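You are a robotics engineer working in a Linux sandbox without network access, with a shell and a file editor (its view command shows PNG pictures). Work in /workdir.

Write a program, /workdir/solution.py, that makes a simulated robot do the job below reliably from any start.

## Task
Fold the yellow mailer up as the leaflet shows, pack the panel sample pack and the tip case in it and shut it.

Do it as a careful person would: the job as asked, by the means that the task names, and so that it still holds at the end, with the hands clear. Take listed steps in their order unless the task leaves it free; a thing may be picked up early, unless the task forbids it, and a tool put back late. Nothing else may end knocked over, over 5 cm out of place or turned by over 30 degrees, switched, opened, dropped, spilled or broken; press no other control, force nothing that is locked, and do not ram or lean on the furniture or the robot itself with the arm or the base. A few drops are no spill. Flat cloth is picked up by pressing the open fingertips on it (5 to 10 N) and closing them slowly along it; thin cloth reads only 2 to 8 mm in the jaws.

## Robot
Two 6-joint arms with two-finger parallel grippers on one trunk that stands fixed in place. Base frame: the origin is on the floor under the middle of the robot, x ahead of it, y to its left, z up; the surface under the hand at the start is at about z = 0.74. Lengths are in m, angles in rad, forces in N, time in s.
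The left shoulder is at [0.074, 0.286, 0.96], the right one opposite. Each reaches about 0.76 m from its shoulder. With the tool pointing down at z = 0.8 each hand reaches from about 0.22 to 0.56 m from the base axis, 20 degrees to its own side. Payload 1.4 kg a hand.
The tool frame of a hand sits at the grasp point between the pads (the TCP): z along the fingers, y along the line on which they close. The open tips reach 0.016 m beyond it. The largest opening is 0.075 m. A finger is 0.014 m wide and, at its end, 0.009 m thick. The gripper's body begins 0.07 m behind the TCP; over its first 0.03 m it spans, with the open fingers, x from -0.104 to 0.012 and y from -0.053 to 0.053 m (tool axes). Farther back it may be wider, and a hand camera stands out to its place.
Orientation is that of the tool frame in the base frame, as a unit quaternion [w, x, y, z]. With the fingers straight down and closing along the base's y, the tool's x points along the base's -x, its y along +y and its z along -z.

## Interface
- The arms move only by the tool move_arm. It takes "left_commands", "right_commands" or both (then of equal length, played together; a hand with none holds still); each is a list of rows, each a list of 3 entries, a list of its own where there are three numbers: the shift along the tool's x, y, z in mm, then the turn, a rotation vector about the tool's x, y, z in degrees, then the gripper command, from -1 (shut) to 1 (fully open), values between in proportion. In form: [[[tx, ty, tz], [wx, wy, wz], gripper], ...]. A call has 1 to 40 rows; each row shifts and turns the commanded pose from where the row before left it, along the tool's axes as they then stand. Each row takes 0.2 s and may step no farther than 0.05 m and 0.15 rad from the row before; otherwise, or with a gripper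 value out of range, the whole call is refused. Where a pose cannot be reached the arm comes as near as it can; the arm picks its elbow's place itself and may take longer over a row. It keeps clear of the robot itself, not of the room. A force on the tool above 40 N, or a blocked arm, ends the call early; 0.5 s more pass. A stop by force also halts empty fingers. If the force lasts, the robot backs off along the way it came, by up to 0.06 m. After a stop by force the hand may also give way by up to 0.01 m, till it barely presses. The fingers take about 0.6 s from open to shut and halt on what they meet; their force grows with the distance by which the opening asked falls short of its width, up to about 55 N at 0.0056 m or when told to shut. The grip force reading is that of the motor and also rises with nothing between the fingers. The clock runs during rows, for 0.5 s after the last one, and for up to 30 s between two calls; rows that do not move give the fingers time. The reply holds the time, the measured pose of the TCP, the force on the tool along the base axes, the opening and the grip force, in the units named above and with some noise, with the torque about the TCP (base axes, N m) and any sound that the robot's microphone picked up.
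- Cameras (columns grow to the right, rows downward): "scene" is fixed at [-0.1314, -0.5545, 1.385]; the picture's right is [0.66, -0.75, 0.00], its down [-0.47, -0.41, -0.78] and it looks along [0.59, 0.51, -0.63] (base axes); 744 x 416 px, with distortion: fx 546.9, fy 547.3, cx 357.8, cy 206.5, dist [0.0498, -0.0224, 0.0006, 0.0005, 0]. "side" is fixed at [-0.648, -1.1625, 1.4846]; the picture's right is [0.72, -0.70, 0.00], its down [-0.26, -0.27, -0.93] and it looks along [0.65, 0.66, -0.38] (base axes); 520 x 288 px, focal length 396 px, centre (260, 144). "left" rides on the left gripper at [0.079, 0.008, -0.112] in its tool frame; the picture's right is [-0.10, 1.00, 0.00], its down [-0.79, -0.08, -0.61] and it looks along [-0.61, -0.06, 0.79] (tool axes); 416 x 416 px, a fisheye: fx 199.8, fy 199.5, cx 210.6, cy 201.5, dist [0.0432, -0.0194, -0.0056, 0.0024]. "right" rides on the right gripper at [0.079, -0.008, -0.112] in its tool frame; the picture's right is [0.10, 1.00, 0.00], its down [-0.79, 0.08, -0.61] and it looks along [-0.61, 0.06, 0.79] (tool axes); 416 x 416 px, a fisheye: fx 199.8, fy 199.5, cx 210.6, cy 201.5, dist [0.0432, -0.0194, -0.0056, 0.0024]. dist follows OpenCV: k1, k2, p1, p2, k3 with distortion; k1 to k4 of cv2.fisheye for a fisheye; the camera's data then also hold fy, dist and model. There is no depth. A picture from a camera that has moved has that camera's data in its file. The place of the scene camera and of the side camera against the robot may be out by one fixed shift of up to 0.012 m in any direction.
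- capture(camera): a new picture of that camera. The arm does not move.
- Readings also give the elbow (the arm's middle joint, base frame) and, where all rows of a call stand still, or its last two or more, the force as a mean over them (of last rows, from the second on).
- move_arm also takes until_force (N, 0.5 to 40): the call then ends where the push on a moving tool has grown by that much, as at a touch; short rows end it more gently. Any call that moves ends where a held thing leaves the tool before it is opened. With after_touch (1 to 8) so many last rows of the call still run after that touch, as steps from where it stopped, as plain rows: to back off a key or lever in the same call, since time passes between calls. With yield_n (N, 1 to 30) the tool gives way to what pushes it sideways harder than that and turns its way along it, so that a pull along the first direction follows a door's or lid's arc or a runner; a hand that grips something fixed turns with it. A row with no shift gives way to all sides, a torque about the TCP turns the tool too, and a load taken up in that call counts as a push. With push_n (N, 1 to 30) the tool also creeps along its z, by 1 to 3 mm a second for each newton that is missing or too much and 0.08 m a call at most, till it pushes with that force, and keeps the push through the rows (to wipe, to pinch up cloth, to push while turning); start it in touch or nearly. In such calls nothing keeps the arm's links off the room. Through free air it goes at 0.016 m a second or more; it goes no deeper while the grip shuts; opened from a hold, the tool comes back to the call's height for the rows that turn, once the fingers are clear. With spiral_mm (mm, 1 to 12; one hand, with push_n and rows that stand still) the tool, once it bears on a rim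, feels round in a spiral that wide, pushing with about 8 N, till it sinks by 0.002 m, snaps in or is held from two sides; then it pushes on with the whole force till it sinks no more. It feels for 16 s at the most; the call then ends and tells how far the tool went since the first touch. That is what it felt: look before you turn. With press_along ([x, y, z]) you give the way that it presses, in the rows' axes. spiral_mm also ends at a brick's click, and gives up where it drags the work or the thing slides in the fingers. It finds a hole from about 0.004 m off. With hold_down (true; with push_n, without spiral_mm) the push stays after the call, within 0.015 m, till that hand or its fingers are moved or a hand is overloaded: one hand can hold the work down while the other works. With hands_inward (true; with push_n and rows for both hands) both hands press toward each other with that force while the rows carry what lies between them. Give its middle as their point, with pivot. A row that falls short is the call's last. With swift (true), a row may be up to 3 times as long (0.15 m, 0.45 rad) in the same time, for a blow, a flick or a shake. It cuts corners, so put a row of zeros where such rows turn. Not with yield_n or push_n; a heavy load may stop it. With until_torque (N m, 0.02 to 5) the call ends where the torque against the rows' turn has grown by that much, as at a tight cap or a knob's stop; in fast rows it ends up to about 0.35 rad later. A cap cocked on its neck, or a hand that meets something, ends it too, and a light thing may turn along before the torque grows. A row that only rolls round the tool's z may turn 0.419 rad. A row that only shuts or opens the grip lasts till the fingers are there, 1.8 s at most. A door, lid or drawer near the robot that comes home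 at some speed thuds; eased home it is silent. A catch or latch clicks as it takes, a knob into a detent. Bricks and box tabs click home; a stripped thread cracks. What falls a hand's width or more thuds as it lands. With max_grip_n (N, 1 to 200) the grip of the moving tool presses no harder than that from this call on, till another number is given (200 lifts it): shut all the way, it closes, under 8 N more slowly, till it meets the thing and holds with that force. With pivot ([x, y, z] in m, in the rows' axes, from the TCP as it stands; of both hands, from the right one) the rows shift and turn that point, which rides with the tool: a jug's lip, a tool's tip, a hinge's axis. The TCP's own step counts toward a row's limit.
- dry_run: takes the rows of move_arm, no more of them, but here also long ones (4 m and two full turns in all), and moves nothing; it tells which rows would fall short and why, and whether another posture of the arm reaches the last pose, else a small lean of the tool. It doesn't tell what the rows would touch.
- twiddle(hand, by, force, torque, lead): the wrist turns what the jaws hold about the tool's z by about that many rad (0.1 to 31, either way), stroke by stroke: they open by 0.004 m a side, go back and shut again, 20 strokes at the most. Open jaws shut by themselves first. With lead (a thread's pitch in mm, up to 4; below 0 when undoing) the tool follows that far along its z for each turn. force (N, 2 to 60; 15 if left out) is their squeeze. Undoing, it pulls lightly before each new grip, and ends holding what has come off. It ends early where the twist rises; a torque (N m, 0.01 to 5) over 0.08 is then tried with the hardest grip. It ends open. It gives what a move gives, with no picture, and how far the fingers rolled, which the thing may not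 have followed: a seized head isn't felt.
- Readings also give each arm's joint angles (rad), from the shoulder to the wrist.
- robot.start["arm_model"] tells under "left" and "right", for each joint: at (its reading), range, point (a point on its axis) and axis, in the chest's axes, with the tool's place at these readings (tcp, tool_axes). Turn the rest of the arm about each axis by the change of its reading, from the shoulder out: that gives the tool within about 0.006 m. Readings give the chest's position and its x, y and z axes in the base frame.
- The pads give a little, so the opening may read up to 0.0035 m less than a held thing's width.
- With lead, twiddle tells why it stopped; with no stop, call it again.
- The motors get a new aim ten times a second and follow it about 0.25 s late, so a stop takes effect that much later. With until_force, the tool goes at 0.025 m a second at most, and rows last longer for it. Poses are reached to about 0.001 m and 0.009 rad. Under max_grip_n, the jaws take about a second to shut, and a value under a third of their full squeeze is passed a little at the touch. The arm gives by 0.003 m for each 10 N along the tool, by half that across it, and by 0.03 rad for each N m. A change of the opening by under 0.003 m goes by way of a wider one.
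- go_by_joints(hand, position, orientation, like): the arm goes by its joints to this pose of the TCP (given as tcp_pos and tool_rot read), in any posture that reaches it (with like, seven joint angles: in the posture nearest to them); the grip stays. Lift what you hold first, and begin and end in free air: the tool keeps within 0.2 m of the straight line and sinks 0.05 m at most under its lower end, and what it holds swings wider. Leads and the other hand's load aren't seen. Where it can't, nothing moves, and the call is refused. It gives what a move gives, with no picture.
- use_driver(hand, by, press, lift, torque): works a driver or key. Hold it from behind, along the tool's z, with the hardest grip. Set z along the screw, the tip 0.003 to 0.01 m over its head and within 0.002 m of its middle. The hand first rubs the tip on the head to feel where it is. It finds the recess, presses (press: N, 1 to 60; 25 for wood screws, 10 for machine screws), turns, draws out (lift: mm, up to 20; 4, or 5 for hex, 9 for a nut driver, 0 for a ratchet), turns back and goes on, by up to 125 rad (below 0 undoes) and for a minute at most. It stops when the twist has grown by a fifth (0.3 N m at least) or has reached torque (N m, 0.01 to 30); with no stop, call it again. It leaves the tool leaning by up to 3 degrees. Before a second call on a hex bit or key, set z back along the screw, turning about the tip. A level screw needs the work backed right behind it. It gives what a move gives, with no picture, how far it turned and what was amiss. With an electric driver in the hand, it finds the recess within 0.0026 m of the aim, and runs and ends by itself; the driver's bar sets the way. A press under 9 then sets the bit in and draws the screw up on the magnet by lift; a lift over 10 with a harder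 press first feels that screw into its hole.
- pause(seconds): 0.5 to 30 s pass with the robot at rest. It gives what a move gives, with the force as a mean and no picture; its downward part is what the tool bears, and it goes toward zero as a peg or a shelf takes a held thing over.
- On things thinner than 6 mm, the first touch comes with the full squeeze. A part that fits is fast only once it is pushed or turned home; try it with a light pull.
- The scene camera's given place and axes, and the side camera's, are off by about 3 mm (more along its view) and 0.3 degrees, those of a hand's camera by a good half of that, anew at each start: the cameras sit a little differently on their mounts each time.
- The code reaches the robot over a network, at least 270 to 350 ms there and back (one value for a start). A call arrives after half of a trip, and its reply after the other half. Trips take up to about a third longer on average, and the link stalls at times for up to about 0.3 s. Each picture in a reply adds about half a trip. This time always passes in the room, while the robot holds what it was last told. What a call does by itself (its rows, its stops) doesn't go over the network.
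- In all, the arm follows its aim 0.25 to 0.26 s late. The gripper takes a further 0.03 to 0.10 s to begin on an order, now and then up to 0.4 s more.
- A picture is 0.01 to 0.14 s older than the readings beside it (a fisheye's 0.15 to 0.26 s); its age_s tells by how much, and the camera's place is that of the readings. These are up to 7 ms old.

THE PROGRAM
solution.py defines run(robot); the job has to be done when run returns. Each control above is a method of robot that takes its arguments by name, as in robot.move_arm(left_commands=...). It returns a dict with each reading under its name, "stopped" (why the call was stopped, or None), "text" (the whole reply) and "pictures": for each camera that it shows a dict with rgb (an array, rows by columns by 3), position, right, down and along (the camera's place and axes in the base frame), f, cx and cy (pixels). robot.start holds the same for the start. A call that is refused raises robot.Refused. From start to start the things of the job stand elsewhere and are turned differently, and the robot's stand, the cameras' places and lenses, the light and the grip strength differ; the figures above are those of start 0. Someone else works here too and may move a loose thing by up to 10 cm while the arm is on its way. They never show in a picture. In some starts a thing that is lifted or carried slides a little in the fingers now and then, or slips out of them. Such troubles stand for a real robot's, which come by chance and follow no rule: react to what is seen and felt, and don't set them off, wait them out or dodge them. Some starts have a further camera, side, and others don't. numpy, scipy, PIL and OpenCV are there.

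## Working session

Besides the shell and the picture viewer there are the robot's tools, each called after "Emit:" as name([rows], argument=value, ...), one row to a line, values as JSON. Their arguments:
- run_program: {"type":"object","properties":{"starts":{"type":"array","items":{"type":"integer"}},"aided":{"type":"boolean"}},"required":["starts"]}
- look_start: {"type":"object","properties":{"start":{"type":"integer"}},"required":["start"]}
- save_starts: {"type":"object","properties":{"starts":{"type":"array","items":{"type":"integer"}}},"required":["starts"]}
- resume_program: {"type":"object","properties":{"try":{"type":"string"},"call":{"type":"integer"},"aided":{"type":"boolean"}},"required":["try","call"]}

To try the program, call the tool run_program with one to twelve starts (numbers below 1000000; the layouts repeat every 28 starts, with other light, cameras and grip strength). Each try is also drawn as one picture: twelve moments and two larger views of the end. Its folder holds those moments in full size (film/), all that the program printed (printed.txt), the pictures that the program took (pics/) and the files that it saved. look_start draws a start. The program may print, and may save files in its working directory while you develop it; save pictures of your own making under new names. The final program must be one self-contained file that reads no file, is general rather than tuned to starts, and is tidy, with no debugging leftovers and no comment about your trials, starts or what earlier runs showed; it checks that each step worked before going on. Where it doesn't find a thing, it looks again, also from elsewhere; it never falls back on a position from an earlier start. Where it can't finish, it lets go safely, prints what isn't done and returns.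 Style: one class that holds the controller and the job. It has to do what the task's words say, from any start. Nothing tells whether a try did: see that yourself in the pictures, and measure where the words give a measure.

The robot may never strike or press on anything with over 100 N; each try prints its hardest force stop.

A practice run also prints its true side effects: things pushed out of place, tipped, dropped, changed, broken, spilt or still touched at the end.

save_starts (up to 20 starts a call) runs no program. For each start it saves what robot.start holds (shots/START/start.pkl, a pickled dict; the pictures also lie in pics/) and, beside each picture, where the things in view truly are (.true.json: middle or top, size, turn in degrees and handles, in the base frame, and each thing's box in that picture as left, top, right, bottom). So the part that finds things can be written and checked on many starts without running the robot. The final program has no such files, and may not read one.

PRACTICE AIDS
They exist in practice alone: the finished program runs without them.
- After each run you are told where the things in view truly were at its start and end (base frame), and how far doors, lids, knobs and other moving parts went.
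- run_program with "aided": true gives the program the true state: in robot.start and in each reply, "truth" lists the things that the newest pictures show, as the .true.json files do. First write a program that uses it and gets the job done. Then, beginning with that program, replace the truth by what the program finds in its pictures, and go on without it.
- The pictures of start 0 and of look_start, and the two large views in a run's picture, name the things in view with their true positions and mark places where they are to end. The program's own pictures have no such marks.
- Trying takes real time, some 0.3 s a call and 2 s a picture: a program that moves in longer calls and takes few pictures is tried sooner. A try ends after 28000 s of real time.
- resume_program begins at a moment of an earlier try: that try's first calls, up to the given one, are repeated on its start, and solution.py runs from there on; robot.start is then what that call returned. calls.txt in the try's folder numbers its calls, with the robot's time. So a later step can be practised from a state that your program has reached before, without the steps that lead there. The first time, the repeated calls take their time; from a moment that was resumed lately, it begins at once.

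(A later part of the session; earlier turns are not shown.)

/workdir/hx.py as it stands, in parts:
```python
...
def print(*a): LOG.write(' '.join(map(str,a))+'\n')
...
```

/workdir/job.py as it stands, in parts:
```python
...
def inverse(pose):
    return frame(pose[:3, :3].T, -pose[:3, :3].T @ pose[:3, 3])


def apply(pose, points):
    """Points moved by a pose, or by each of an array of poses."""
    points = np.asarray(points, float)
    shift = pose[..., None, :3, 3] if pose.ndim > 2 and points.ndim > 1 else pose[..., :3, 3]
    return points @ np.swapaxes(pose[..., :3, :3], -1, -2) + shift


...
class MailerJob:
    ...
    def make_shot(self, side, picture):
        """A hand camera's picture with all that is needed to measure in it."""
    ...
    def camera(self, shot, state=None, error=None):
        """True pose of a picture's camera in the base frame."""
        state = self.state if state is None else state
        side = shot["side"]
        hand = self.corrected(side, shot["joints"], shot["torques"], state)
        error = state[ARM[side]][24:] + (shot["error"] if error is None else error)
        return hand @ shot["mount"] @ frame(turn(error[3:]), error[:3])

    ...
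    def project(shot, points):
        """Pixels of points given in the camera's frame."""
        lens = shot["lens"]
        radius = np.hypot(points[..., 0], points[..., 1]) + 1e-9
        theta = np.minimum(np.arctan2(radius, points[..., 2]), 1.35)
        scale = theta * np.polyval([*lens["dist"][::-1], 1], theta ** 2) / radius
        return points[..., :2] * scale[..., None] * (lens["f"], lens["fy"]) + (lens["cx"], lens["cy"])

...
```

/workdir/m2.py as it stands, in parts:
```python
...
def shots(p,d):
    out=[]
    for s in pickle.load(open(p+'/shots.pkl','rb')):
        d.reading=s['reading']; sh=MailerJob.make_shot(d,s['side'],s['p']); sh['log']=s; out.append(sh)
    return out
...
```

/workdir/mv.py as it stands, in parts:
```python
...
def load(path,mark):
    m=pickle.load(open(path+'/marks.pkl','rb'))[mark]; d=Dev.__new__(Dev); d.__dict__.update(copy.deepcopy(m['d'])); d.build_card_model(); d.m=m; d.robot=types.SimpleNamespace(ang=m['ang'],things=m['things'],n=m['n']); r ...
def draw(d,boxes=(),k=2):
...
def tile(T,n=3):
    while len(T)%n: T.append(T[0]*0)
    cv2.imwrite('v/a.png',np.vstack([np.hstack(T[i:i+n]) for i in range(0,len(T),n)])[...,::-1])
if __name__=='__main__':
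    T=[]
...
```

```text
truly, at the start (base frame, m): yellow mailer middle [0.314, -0.193, 0.741], turned -93.0 degrees; panel sample pack middle [0.445, 0.128, 0.749], turned -23.0 degrees; yellow mailer inside top [0.318, -0.193, 0.743], turned -93.0 degrees; tip case middle [0.557, -0.006, 0.748], turned -94.0 degrees; yellow mailer left inner wall middle [0.324, -0.01, 0.741], turned to 0.0 degrees (shut 90.0, open 0.0); yellow mailer left wall top middle [0.322, -0.042, 0.741], turned to 0.0 degrees (shut 90.0, open 0.0); yellow mailer back wall middle [0.398, -0.197, 0.741], turned to -0.0 degrees (shut 90.0, open 0.0); yellow mailer right outer wall middle [0.308, -0.311, 0.741], turned to -0.0 degrees (shut 90.0, open 0.0); yellow mailer left front ear middle [0.238, -0.08, 0.741], turned to -0.0 degrees (shut 90.0, open 0.0); yellow mailer left outer wall middle [0.321, -0.075, 0.741], turned to -0.0 degrees (shut 90.0, open 0.0); yellow mailer front wall middle [0.231, -0.188, 0.741], turned to 0.0 degrees (shut 90.0, open 0.0); yellow mailer right back ear middle [0.391, -0.306, 0.741], turned to 0.0 degrees (shut 90.0, open 0.0); yellow mailer right wall top middle [0.306, -0.344, 0.741], turned to 0.0 degrees (shut 90.0, open 0.0); yellow mailer right front ear middle [0.227, -0.297, 0.741], turned to -0.0 degrees (shut 90.0, open 0.0); yellow mailer right inner wall middle [0.305, -0.376, 0.741], turned to 0.0 degrees (shut 90.0, open 0.0); yellow mailer lid middle [0.48, -0.202, 0.741], turned to -0.0 degrees (shut 90.0, open 0.0)
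truly, at the end (base frame, m): yellow mailer middle [0.314, -0.193, 0.741], turned -93.0 degrees; panel sample pack middle [0.445, 0.128, 0.749], turned -23.0 degrees; yellow mailer inside top [0.318, -0.193, 0.743], turned -93.0 degrees; tip case middle [0.557, -0.006, 0.748], turned -94.0 degrees; yellow mailer right front ear middle [0.227, -0.297, 0.741], turned to -0.0 degrees (shut 90.0, open 0.0); yellow mailer right wall top middle [0.306, -0.344, 0.741], turned to 0.0 degrees (shut 90.0, open 0.0); yellow mailer right inner wall middle [0.305, -0.376, 0.741], turned to 0.0 degrees (shut 90.0, open 0.0); yellow mailer right outer wall middle [0.308, -0.311, 0.741], turned to -0.0 degrees (shut 90.0, open 0.0); driver card middle [0.156, -0.46, 0.76], turned -130.0 degrees; yellow mailer right back ear middle [0.391, -0.306, 0.741], turned to 0.0 degrees (shut 90.0, open 0.0); yellow mailer front wall middle [0.231, -0.188, 0.741], turned to 0.0 degrees (shut 90.0, open 0.0); wire spool middle [0.088, -0.513, 0.757], turned -135.0 degrees; yellow mailer back wall middle [0.398, -0.197, 0.741], turned to -0.0 degrees (shut 90.0, open 0.0); yellow mailer right lid wing middle [0.475, -0.3, 0.741], turned to 0.0 degrees (shut 90.0, open 0.0); leaflet middle [0.579, -0.413, 0.873], turned -143.0 degrees; yellow mailer left front ear middle [0.238, -0.08, 0.741], turned to -0.0 degrees (shut 90.0, open 0.0)
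truly, parts that move: yellow mailer left inner wall turns from 90 (shut) to 0 (open) degrees: 0 at the start, 0 to 0 on the way, 0 at the end; yellow mailer left wall top turns from 90 (shut) to 0 (open) degrees: 0 at the start, 0 to 0 on the way, 0 at the end; yellow mailer back wall turns from 90 (shut) to 0 (open) degrees: -0 at the start, -0 to -0 on the way, -0 at the end; yellow mailer right outer wall turns from 90 (shut) to 0 (open) degrees: -0 at the start, -0 to -0 on the way, -0 at the end; yellow mailer left front ear turns from 90 (shut) to 0 (open) degrees: -0 at the start, -0 to -0 on the way, -0 at the end; yellow mailer left outer wall turns from 90 (shut) to 0 (open) degrees: -0 at the start, -0 to -0 on the way, -0 at the end; yellow mailer front wall turns from 90 (shut) to 0 (open) degrees: 0 at the start, 0 to 0 on the way, 0 at the end; yellow mailer right back ear turns from 90 (shut) to 0 (open) degrees: 0 at the start, 0 to 0 on the way, 0 at the end
Not done: finding the mailer, clearing the table, raising the front wall, folding the back
 fm:1

start 20: the program ran to its end; ended at 107 s after 41 calls; force stops 0; side effects: none; picture: runs/084_start20/film.png
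truly, at the start (base frame, m): yellow mailer middle [0.241, -0.28, 0.741], turned -163.0 degrees; panel sample pack middle [0.465, -0.054, 0.749], turned 54.0 degrees; yellow mailer inside top [0.242, -0.284, 0.743], turned -163.0 degrees; tip case middle [0.554, -0.124, 0.748], turned -175.0 degrees; yellow mailer back wall middle [0.265, -0.36, 0.741], turned to -0.0 degrees (shut 90.0, open 0.0); yellow mailer left back ear middle [0.369, -0.327, 0.741], turned to 0.0 degrees (shut 90.0, open 0.0); yellow mailer left outer wall middle [0.354, -0.245, 0.741], turned to -0.0 degrees (shut 90.0, open 0.0); yellow mailer left lid wing middle [0.384, -0.41, 0.741], turned to 0.0 degrees (shut 90.0, open 0.0); yellow mailer lid middle [0.289, -0.438, 0.741], turned to -0.0 degrees (shut 90.0, open 0.0); yellow mailer left wall top middle [0.385, -0.236, 0.741], turned to 0.0 degrees (shut 90.0, open 0.0); yellow mailer left inner wall middle [0.416, -0.226, 0.741], turned to 0.0 degrees (shut 90.0, open 0.0); yellow mailer front wall middle [0.216, -0.2, 0.741], turned to 0.0 degrees (shut 90.0, open 0.0); yellow mailer right back ear middle [0.161, -0.39, 0.741], turned to 0.0 degrees (shut 90.0, open 0.0); yellow mailer left front ear middle [0.321, -0.17, 0.741], turned to -0.0 degrees (shut 90.0, open 0.0); yellow mailer right lid wing middle [0.195, -0.467, 0.741], turned to 0.0 degrees (shut 90.0, open 0.0); yellow mailer right outer wall middle [0.128, -0.315, 0.741], turned to -0.0 degrees (shut 90.0, open 0.0)
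truly, at the end (base frame, m): yellow mailer middle [0.241, -0.28, 0.741], turned -163.0 degrees; panel sample pack middle [0.465, -0.054, 0.749], turned 54.0 degrees; yellow mailer inside top [0.242, -0.284, 0.743], turned -163.0 degrees; tip case middle [0.554, -0.124, 0.748], turned -175.0 degrees; yellow mailer back wall middle [0.265, -0.36, 0.741], turned to -0.0 degrees (shut 90.0, open 0.0); yellow mailer right back ear middle [0.161, -0.39, 0.741], turned to 0.0 degrees (shut 90.0, open 0.0); yellow mailer lid middle [0.289, -0.438, 0.741], turned to -0.0 degrees (shut 90.0, open 0.0); yellow mailer right outer wall middle [0.128, -0.315, 0.741], turned to -0.0 degrees (shut 90.0, open 0.0); yellow mailer left back ear middle [0.369, -0.327, 0.741], turned to 0.0 degrees (shut 90.0, open 0.0); yellow mailer right lid wing middle [0.195, -0.467, 0.741], turned to 0.0 degrees (shut 90.0, open 0.0); yellow mailer front wall middle [0.216, -0.2, 0.741], turned to 0.0 degrees (shut 90.0, open 0.0); yellow mailer left outer wall middle [0.354, -0.245, 0.741], turned to -0.0 degrees (shut 90.0, open 0.0); yellow mailer left lid wing middle [0.384, -0.41, 0.741], turned to 0.0 degrees (shut 90.0, open 0.0); yellow mailer tuck flap middle [0.312, -0.513, 0.741], turned to -0.0 degrees (shut 90.0, open 0.0); yellow mailer left wall top middle [0.385, -0.236, 0.741], turned to 0.0 degrees (shut 90.0, open 0.0); driver card middle [0.156, -0.53, 0.76], turned -130.0 degrees
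truly, parts that move: yellow mailer back wall turns from 90 (shut) to 0 (open) degrees: -0 at the start, -0 to -0 on the way, -0 at the end; yellow mailer left back ear turns from 90 (shut) to 0 (open) degrees: 0 at the start, 0 to 0 on the way, 0 at the end; yellow mailer left outer wall turns from 90 (shut) to 0 (open) degrees: -0 at the start, -0 to -0 on the way, -0 at the end; yellow mailer left lid wing turns from 90 (shut) to 0 (open) degrees: 0 at the start, 0 to 0 on the way, 0 at the end; yellow mailer lid turns from 90 (shut) to 0 (open) degrees: -0 at the start, -0 to -0 on the way, -0 at the end; yellow mailer left wall top turns from 90 (shut) to 0 (open) degrees: 0 at the start, 0 to 0 on the way, 0 at the end; yellow mailer left inner wall turns from 90 (shut) to 0 (open) degrees: 0 at the start, 0 to 0 on the way, 0 at the end; yellow mailer front wall turns from 90 (shut) to 0 (open) degrees: 0 at the start, 0 to 0 on the way, 0 at the end
Not done: finding the mailer, clearing the table, raising the front wall, folding the back
 fm:1

start 21: the program ran to its end; ended at 330 s after 141 calls; force stops 0; side effects: none; picture: runs/084_start21/film.png
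truly, at the start (base frame, m): yellow mailer middle [0.238, -0.217, 0.741], turned 114.0 degrees; panel sample pack middle [0.477, -0.065, 0.749], turned -57.0 degrees; yellow mailer inside top [0.234, -0.219, 0.743], turned 114.0 degrees; tip case middle [0.329, -0.004, 0.748], turned -165.0 degrees; yellow mailer left wall top middle [0.3, -0.355, 0.741], turned to 0.0 degrees (shut 90.0, open 0.0); yellow mailer left inner wall middle [0.313, -0.385, 0.741], turned to 0.0 degrees (shut 90.0, open 0.0); yellow mailer left outer wall middle [0.286, -0.325, 0.741], turned to -0.0 degrees (shut 90.0, open 0.0); yellow mailer right front ear middle [0.269, -0.085, 0.741], turned to -0.0 degrees (shut 90.0, open 0.0); yellow mailer left front ear middle [0.357, -0.283, 0.741], turned to -0.0 degrees (shut 90.0, open 0.0); yellow mailer right inner wall middle [0.164, -0.05, 0.741], turned to -0.0 degrees (shut 90.0, open 0.0); yellow mailer right wall top middle [0.177, -0.08, 0.741], turned to -0.0 degrees (shut 90.0, open 0.0); yellow mailer left back ear middle [0.207, -0.35, 0.741], turned to 0.0 degrees (shut 90.0, open 0.0); yellow mailer right outer wall middle [0.19, -0.11, 0.741], turned to -0.0 degrees (shut 90.0, open 0.0); yellow mailer front wall middle [0.314, -0.184, 0.741], turned to 0.0 degrees (shut 90.0, open 0.0); leaflet middle [0.542, -0.466, 0.873], turned -140.0 degrees; yellow mailer back wall middle [0.162, -0.252, 0.741], turned to -0.0 degrees (shut 90.0, open 0.0)
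truly, at the end (base frame, m): yellow mailer middle [0.238, -0.217, 0.741], turned 114.0 degrees; panel sample pack middle [0.477, -0.065, 0.749], turned -57.0 degrees; yellow mailer inside top [0.234, -0.219, 0.743], turned 114.0 degrees; tip case middle [0.329, -0.004, 0.748], turned -165.0 degrees; yellow mailer left back ear middle [0.207, -0.35, 0.741], turned to 0.0 degrees (shut 90.0, open 0.0); yellow mailer left outer wall middle [0.286, -0.325, 0.741], turned to -0.0 degrees (shut 90.0, open 0.0); yellow mailer left wall top middle [0.3, -0.355, 0.741], turned to 0.0 degrees (shut 90.0, open 0.0); yellow mailer left inner wall middle [0.313, -0.385, 0.741], turned to 0.0 degrees (shut 90.0, open 0.0); yellow mailer left lid wing middle [0.127, -0.375, 0.741], turned to 0.0 degrees (shut 90.0, open 0.0); yellow mailer back wall middle [0.162, -0.252, 0.741], turned to -0.0 degrees (shut 90.0, open 0.0); yellow mailer left front ear middle [0.357, -0.283, 0.741], turned to -0.0 degrees (shut 90.0, open 0.0); yellow mailer lid middle [0.087, -0.285, 0.741], turned to -0.0 degrees (shut 90.0, open 0.0); driver card middle [0.12, -0.495, 0.76], turned -130.0 degrees; yellow mailer front wall middle [0.314, -0.184, 0.741], turned to 0.0 degrees (shut 90.0, open 0.0); brake nut middle [0.046, -0.442, 0.747], turned -135.0 degrees; yellow mailer tuck flap middle [0.016, -0.317, 0.741], turned to -0.0 degrees (shut 90.0, open 0.0)
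truly, parts that move: yellow mailer left wall top turns from 90 (shut) to 0 (open) degrees: 0 at the start, 0 to 0 on the way, 0 at the end; yellow mailer left inner wall turns from 90 (shut) to 0 (open) degrees: 0 at the start, 0 to 0 on the way, 0 at the end; yellow mailer left outer wall turns from 90 (shut) to 0 (open) degrees: -0 at the start, -0 to -0 on the way, -0 at the end; yellow mailer right front ear turns from 90 (shut) to 0 (open) degrees: -0 at the start, -0 to -0 on the way, -0 at the end; yellow mailer left front ear turns from 90 (shut) to 0 (open) degrees: -0 at the start, -0 to -0 on the way, -0 at the end; yellow mailer right inner wall turns from 90 (shut) to 0 (open) degrees: -0 at the start, -0 to -0 on the way, -0 at the end; yellow mailer right wall top turns from 90 (shut) to 0 (open) degrees: -0 at the start, -0 to -0 on the way, -0 at the end; yellow mailer left back ear turns from 90 (shut) to 0 (open) degrees: 0 at the start, 0 to 0 on the way, 0 at the end
While finding the mailer: the left arm fell short.
While finding the mailer: the left arm fell short.
Not done: finding the mailer, clearing the table, raising the front wall, folding the back
 fm:3

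start 22: the program ran to its end; ended at 126 s after 49 calls; force stops 0; side effects: none; picture: runs/084_start22/film.png
truly, at the start (base frame, m): yellow mailer middle [0.323, -0.167, 0.741], turned -135.0 degrees; panel sample pack middle [0.544, -0.098, 0.749], turned 53.0 degrees; yellow mailer inside top [0.326, -0.17, 0.743], turned -135.0 degrees; tip case middle [0.35, 0.063, 0.748], turned -68.0 degrees; yellow mailer left front ear middle [0.342, -0.032, 0.741], turned to -0.0 degrees (shut 90.0, open 0.0); yellow mailer front wall middle [0.264, -0.108, 0.741], turned to 0.0 degrees (shut 90.0, open 0.0); yellow mailer right back ear middle [0.304, -0.302, 0.741], turned to 0.0 degrees (shut 90.0, open 0.0); yellow mailer right outer wall middle [0.24, -0.251, 0.741], turned to -0.0 degrees (shut 90.0, open 0.0); yellow mailer left outer wall middle [0.407, -0.084, 0.741], turned to -0.0 degrees (shut 90.0, open 0.0); yellow mailer right wall top middle [0.216, -0.274, 0.741], turned to 0.0 degrees (shut 90.0, open 0.0); yellow mailer left wall top middle [0.43, -0.061, 0.741], turned to 0.0 degrees (shut 90.0, open 0.0); yellow mailer back wall middle [0.382, -0.227, 0.741], turned to -0.0 degrees (shut 90.0, open 0.0); yellow mailer right inner wall middle [0.193, -0.297, 0.741], turned to 0.0 degrees (shut 90.0, open 0.0); yellow mailer left inner wall middle [0.453, -0.038, 0.741], turned to 0.0 degrees (shut 90.0, open 0.0); yellow mailer right lid wing middle [0.371, -0.354, 0.741], turned to 0.0 degrees (shut 90.0, open 0.0); yellow mailer right front ear middle [0.188, -0.186, 0.741], turned to -0.0 degrees (shut 90.0, open 0.0)
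truly, at the end (base frame, m): yellow mailer middle [0.323, -0.167, 0.741], turned -135.0 degrees; panel sample pack middle [0.544, -0.098, 0.749], turned 53.0 degrees; yellow mailer inside top [0.326, -0.17, 0.743], turned -135.0 degrees; tip case middle [0.35, 0.063, 0.748], turned -68.0 degrees; yellow mailer right inner wall middle [0.193, -0.297, 0.741], turned to 0.0 degrees (shut 90.0, open 0.0); yellow mailer right wall top middle [0.216, -0.274, 0.741], turned to 0.0 degrees (shut 90.0, open 0.0); yellow mailer right back ear middle [0.304, -0.302, 0.741], turned to 0.0 degrees (shut 90.0, open 0.0); yellow mailer right outer wall middle [0.24, -0.251, 0.741], turned to -0.0 degrees (shut 90.0, open 0.0); yellow mailer right lid wing middle [0.371, -0.354, 0.741], turned to 0.0 degrees (shut 90.0, open 0.0); driver card middle [0.12, -0.495, 0.76], turned -130.0 degrees; yellow mailer right front ear middle [0.188, -0.186, 0.741], turned to -0.0 degrees (shut 90.0, open 0.0); yellow mailer back wall middle [0.382, -0.227, 0.741], turned to -0.0 degrees (shut 90.0, open 0.0); brake nut middle [0.046, -0.442, 0.747], turned -135.0 degrees; yellow mailer lid middle [0.44, -0.284, 0.741], turned to -0.0 degrees (shut 90.0, open 0.0); leaflet middle [0.511, -0.497, 0.873], turned -140.0 degrees; yellow mailer front wall middle [0.264, -0.108, 0.741], turned to 0.0 degrees (shut 90.0, open 0.0)
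truly, parts that move: yellow mailer left front ear turns from 90 (shut) to 0 (open) degrees: -0 at the start, -0 to -0 on the way, -0 at the end; yellow mailer front wall turns from 90 (shut) to 0 (open) degrees: 0 at the start, 0 to 0 on the way, 0 at the end; yellow mailer right back ear turns from 90 (shut) to 0 (open) degrees: 0 at the start, 0 to 0 on the way, 0 at the end; yellow mailer right outer wall turns from 90 (shut) to 0 (open) degrees: -0 at the start, -0 to -0 on the way, -0 at the end; yellow mailer left outer wall turns from 90 (shut) to 0 (open) degrees: -0 at the start, -0 to -0 on the way, -0 at the end; yellow mailer right wall top turns from 90 (shut) to 0 (open) degrees: 0 at the start, 0 to 0 on the way, 0 at the end; yellow mailer left wall top turns from 90 (shut) to 0 (open) degrees: 0 at the start, 0 to 0 on the way, 0 at the end; yellow mailer back wall turns from 90 (shut) to 0 (open) degrees: -0 at the start, -0 to -0 on the way, -0 at the end
Not done: finding the mailer, clearing the table, raising the front wall, folding the back
 fm:1
```

```bash
cd /workdir && export MALLOC_TRIM_THRESHOLD_=1000000000 MALLOC_MMAP_THRESHOLD_=1000000000 OPENBLAS_NUM_THREADS=1; cat > lay.py <<'E'
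from mv import *
SRC={0:('082','ct'),2:('082','ct'),3:('082','ct'),19:('082','ct'),23:('082','ct'),**{k:('083','ct') for k in (1,5,9,12,13,24)},**{k:('084','end') for k in (4,8,10,11,14,15,16,17,18,20,21,22)}}
def lay(k): return load(f'/workdir/runs/{SRC[k][0]}_start{k}',SRC[k][1])
if __name__=='__main__':
    T=[]
    for k in sorted(SRC):
        d=lay(k); im=draw(d)[60:,100:-20]; im=np.ascontiguousarray(im); cv2.putText(im,str(k),(5,20),0,.7,(255,255,255),2); T.append(cv2.resize(im,None,fx=.72,fy=.72,interpolation=cv2.INTER_AREA)); print(k,d.gauge,end=' ')
    tile(T,5)
E
python3 lay.py; grep -h "SHORT\|gauge" runs/084*/log.txt | cut -c1-120 | sort | uniq -c | sort -rn | grep SHORT | head -8; grep -c SHORT runs/084*/log.txt
```

```text
      1   SHORT#97 left  True row 10 (row 10: joint 4 at its end (1 is at the shoulder); short by 0.005 m and 0.07 rad)
      1   SHORT#91 left  True row 1 (row 1: joint 4 at its end (1 is at the shoulder); short by 0.007 m and 0.0 rad)
      1   SHORT#90 left  True row 7 (row 7: joint 4 at its end (1 is at the shoulder); short by 0.016 m and 0.0 rad)
      1   SHORT#88 left  True row 6 (row 6: the arm would meet the robot's body; short by 0.007 m and 0.122 rad)
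      1   SHORT#82 left  True row 11 (row 11: the arm would meet the robot's body; short by 0.003 m and 0.07 rad)
      1   SHORT#74 right True row 1 (row 1: the arm would meet the robot's body; short by 0.018 m and 0.122 rad)
      1   SHORT#72 right True row 31 (row 31: the arm would meet the robot's body; short by 0.01 m and 0.0 rad)
      1   SHORT#70 right True row 1 (row 1: the arm would meet the robot's body; short by 0.009 m and 0.105 rad)
runs/084_start10/log.txt:0
runs/084_start11/log.txt:0
runs/084_start14/log.txt:0
runs/084_start15/log.txt:1
runs/084_start16/log.txt:0
runs/084_start17/log.txt:0
runs/084_start18/log.txt:0
runs/084_start20/log.txt:0
runs/084_start21/log.txt:27
runs/084_start22/log.txt:0
runs/084_start4/log.txt:0
runs/084_start8/log.txt:0Traceback (most recent call last):
  File "/workdir/lay.py", line 7, in <module>
    d=lay(k); im=draw(d)[60:,100:-20]; im=np.ascontiguousarray(im); cv2.putText(im,str(k),(5,20),0,.7,(255,255,255),2); T.append(cv2.resize(im,None,fx=.72,fy=.72,interpolation=cv2.INTER_AREA)); print(k,d.gauge,end=' ')
                                                                                                                                                                                                  ~~~~~^^^^^^^^^^^^^^^^^^^
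TypeError: print() got an unexpected keyword argument 'end'
```

View /workdir/v/a.png

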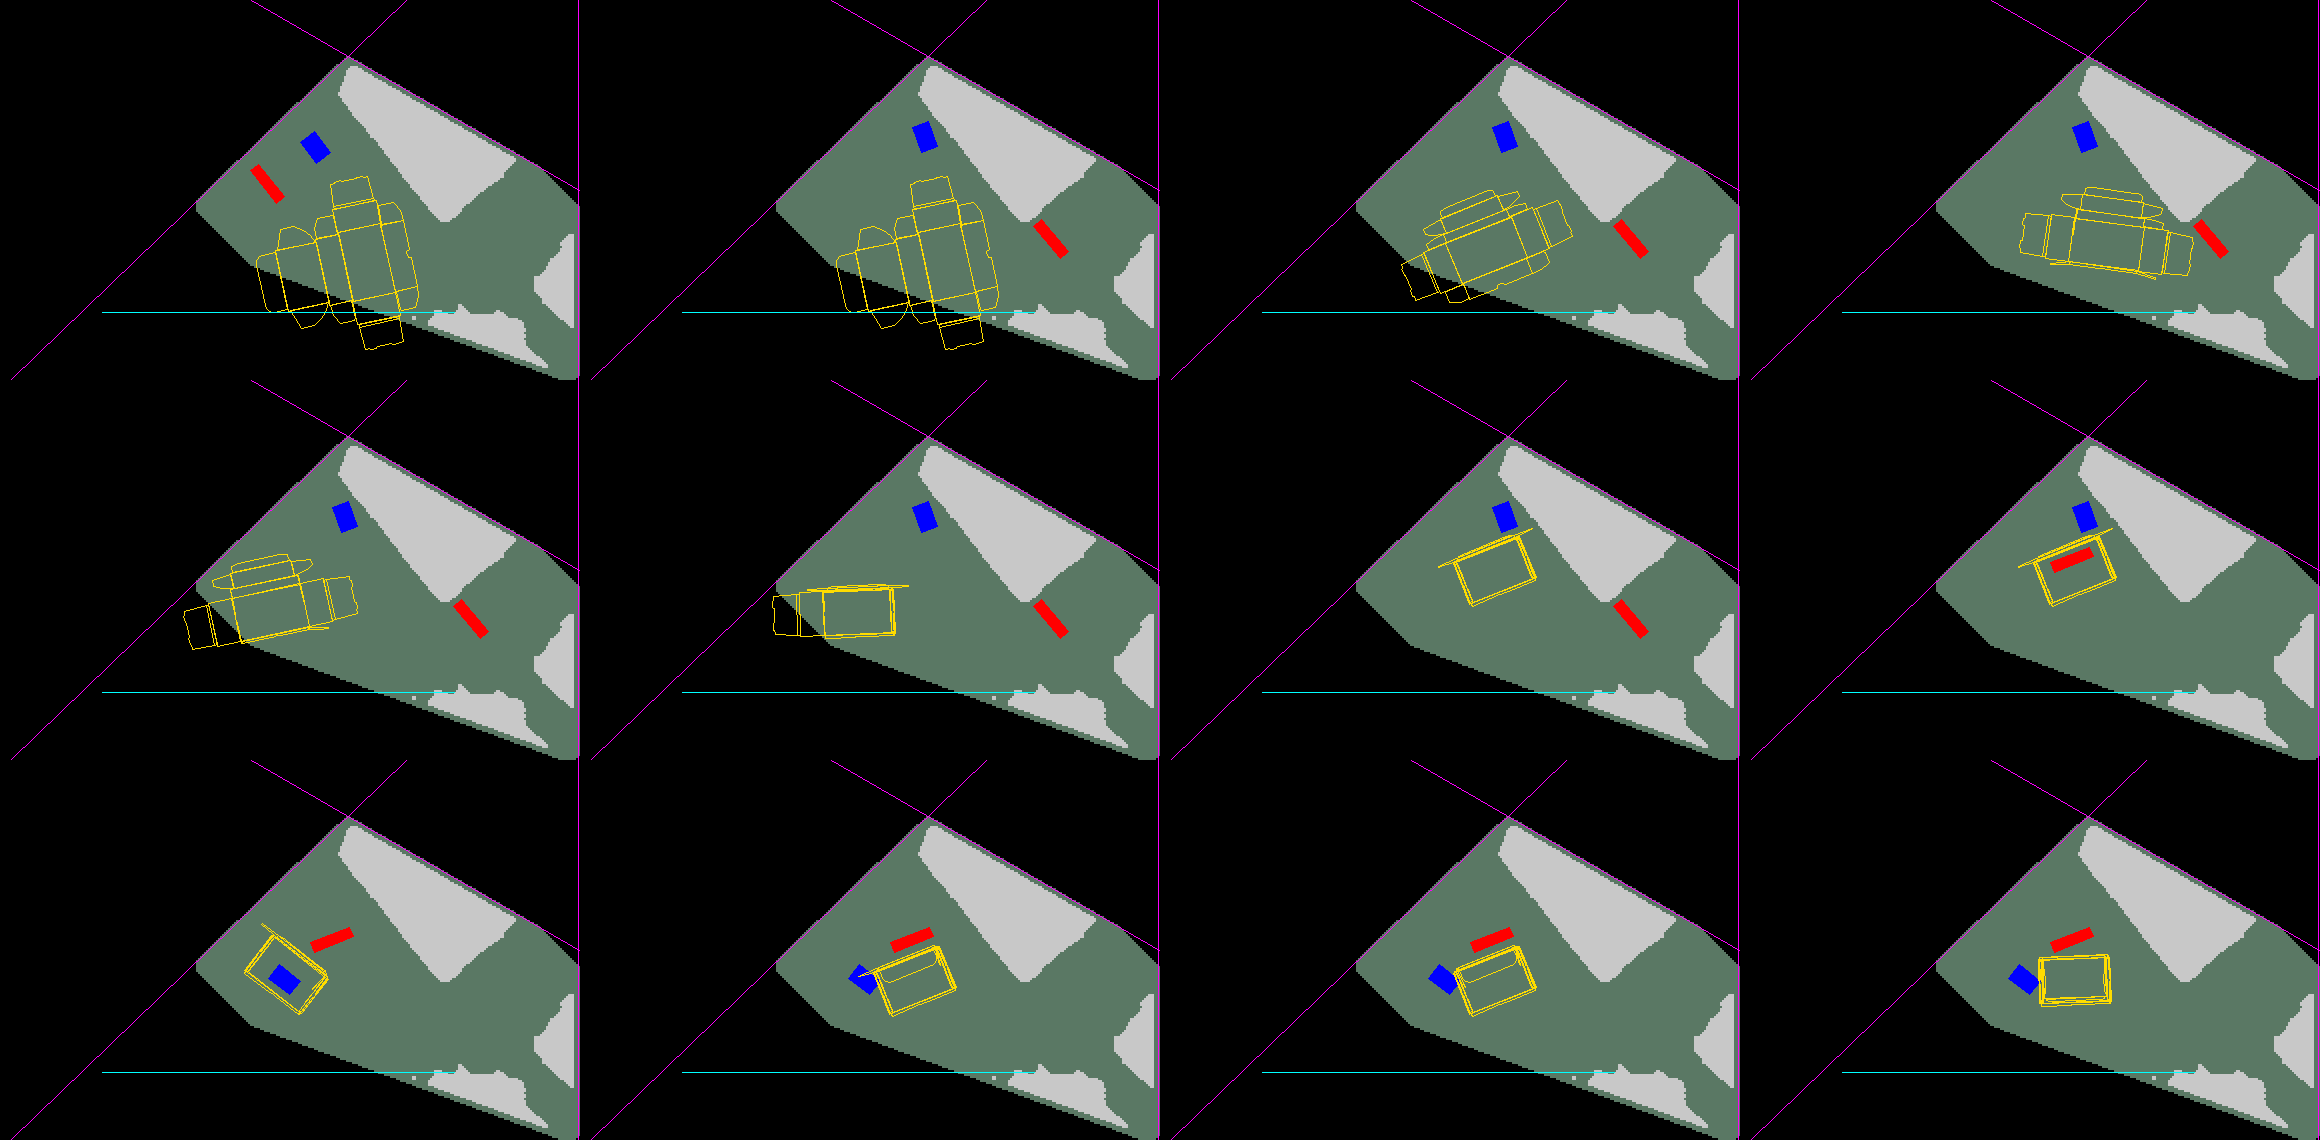

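```bash
cd /workdir && sed -i "s/; print(k,d.gauge,end=' ')/; G+=f' {k}:{d.gauge.round()}'/; s/    T=\[\]/    T=[]; G=''/; s/    tile(T,5)/    tile(T,5); print(G)/" lay.py && python3 lay.py
```

```text
 0:[ 4.  1. -3.  0.] 1:[11.  7. -1.  1.] 2:[12. -3. -2. -0.] 3:[ 9.  5. -1.  1.] 4:[ 4.  3. -4. -0.] 5:[ 0.  3.  1. -0.] 8:[ 5.  1. -3.  0.] 9:[12. -0. -4.  0.] 10:[-2.  1. -1.  0.] 11:[-13.   2.   1.   1.] 12:[ 3.  1. -1.  1.] 13:[-6. -2. -1. -1.] 14:[ 9.  0. -2.  0.] 15:[73. -1. 26.  4.] 16:[-4.  3. -1.  1.] 17:[15. -0. -2. -0.] 18:[ 3. -1. -1.  0.] 19:[-4.  0. -1.  1.] 20:[ 6.  1. -1.  1.] 21:[ 7. -2. -0.  0.] 22:[-4.  1. -1.  0.] 23:[ 5.  2. -1. -0.] 24:[ 5. -2. -2. -0.]
```

View /workdir/v/a.png

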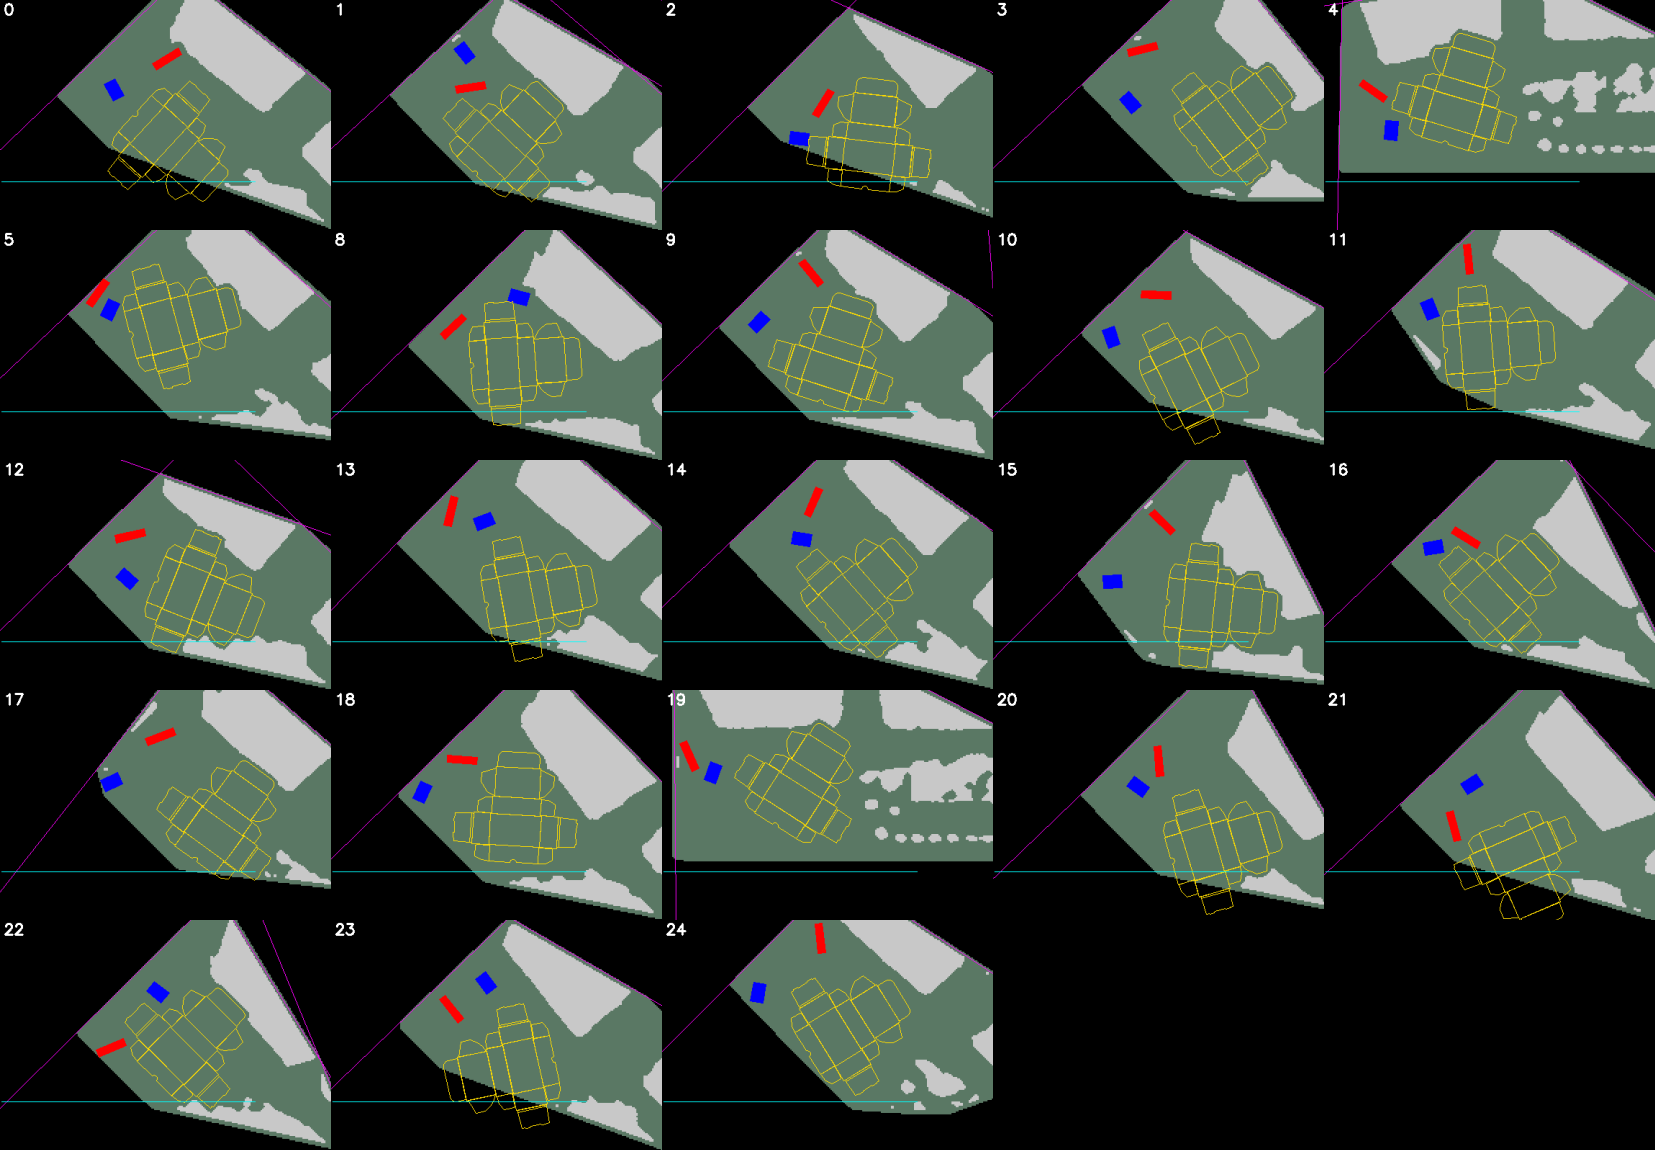

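```bash
cd /workdir && cat > q.py <<'E'
from mv import *
T=[]
for r,ks in (('083_start5',(-4,-3,-1)),('083_start13',(-13,-12,-9,-8,-1))):
    S=pickle.load(open(f'runs/{r}/shots.pkl','rb'))
    print([(s['n'],s['by'][-2]) for s in S[20:]])
    for k in ks:
        s=S[k]; im=s['p']['rgb'].copy(); cv2.putText(im,str(s['n']),(5,20),0,.7,(255,255,0),2); T.append(im)
tile(T,4)
E
python3 q.py
```

```text
[(64, 'stage'), (74, 'rake'), (76, 'watch')]
[(61, 'stage'), (64, 'pick'), (66, 'watch'), (70, 'clear_table'), (73, 'pick'), (75, 'watch'), (79, 'clear_table'), (82, 'pick'), (99, 'stage'), (101, 'watch')]
```

View /workdir/v/a.png

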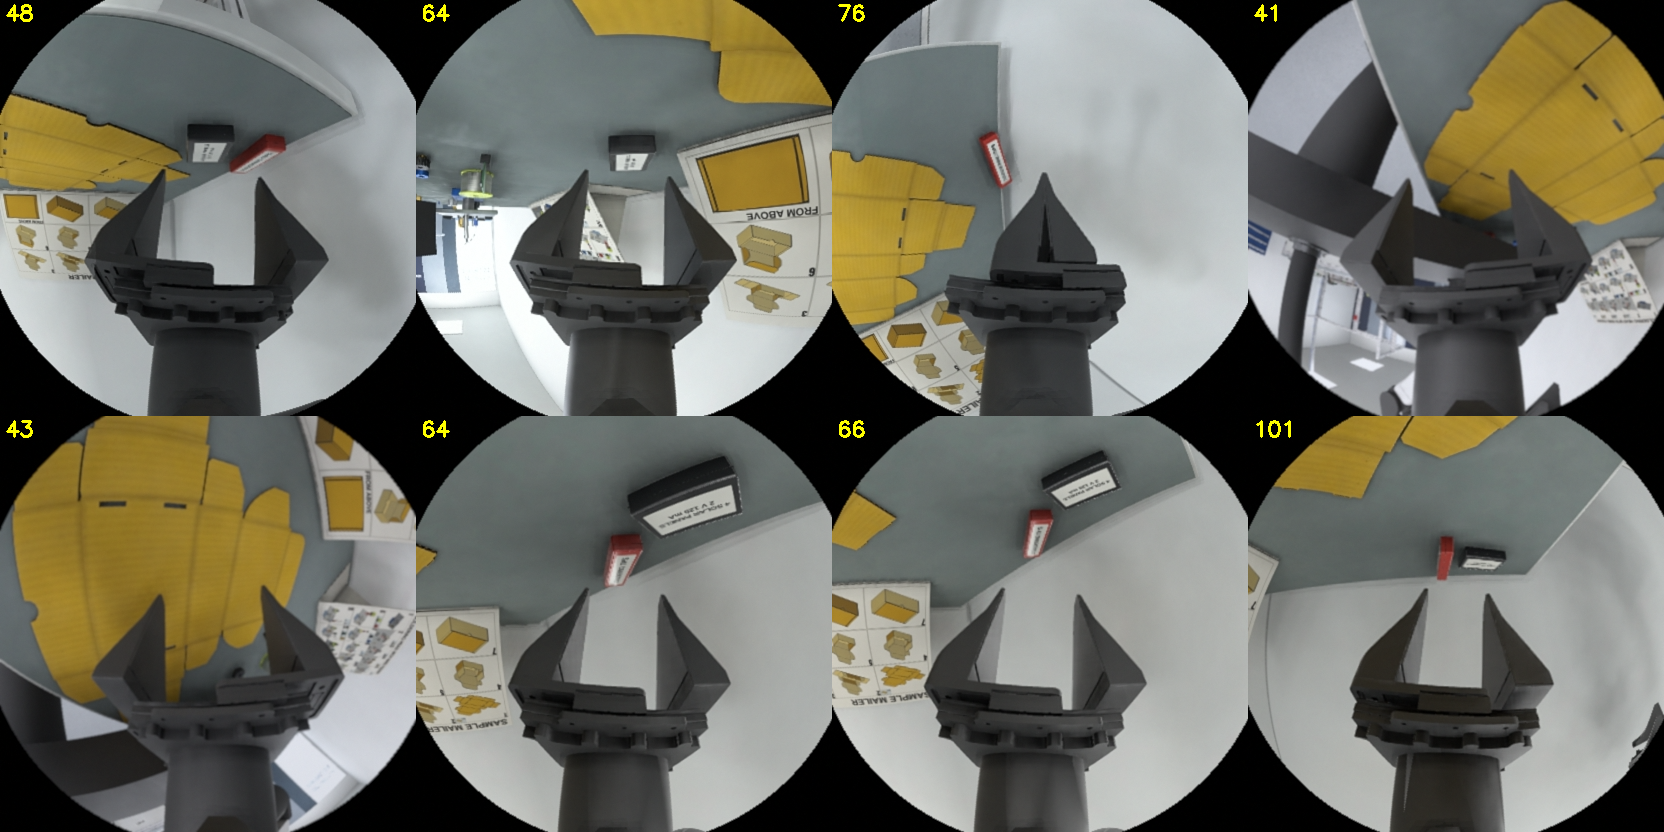

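```bash
cd /workdir && cat > q.py <<'E'
from mv import *
T=[]
for r,k in (('083_start5',-1),('083_start5',-2),('083_start13',-1)):
    S=pickle.load(open(f'runs/{r}/shots.pkl','rb')); s=S[k]; d=load('runs/'+r,'end'); d.reading=s['reading']; d.shots=[]; sh=MailerJob.make_shot(d,s['side'],s['p'])
    n,o=[w for w in d.walls if w[0][1]>.5][0]; t=np.array([-n[1],n[0]]); im=cv2.resize(s['p']['rgb'],None,fx=2,fy=2)
    for off,z,col in ((0,740,(255,0,0)),(0,0,(255,0,255)),(30,0,(0,255,0)),(60,0,(0,0,255)),(20,740,(0,255,255))):
        P=np.array([[*(n*(o+off)+t*u),z] for u in range(-300,1500,40)])
        for p in d.project(sh,apply(inverse(d.camera(sh)),P)): cv2.circle(im,np.int32(p*2+.5),1,col,-1)
    T.append(im[:500,200:750])
tile(T,3)
E
python3 q.py
```

```text
(no output)
```

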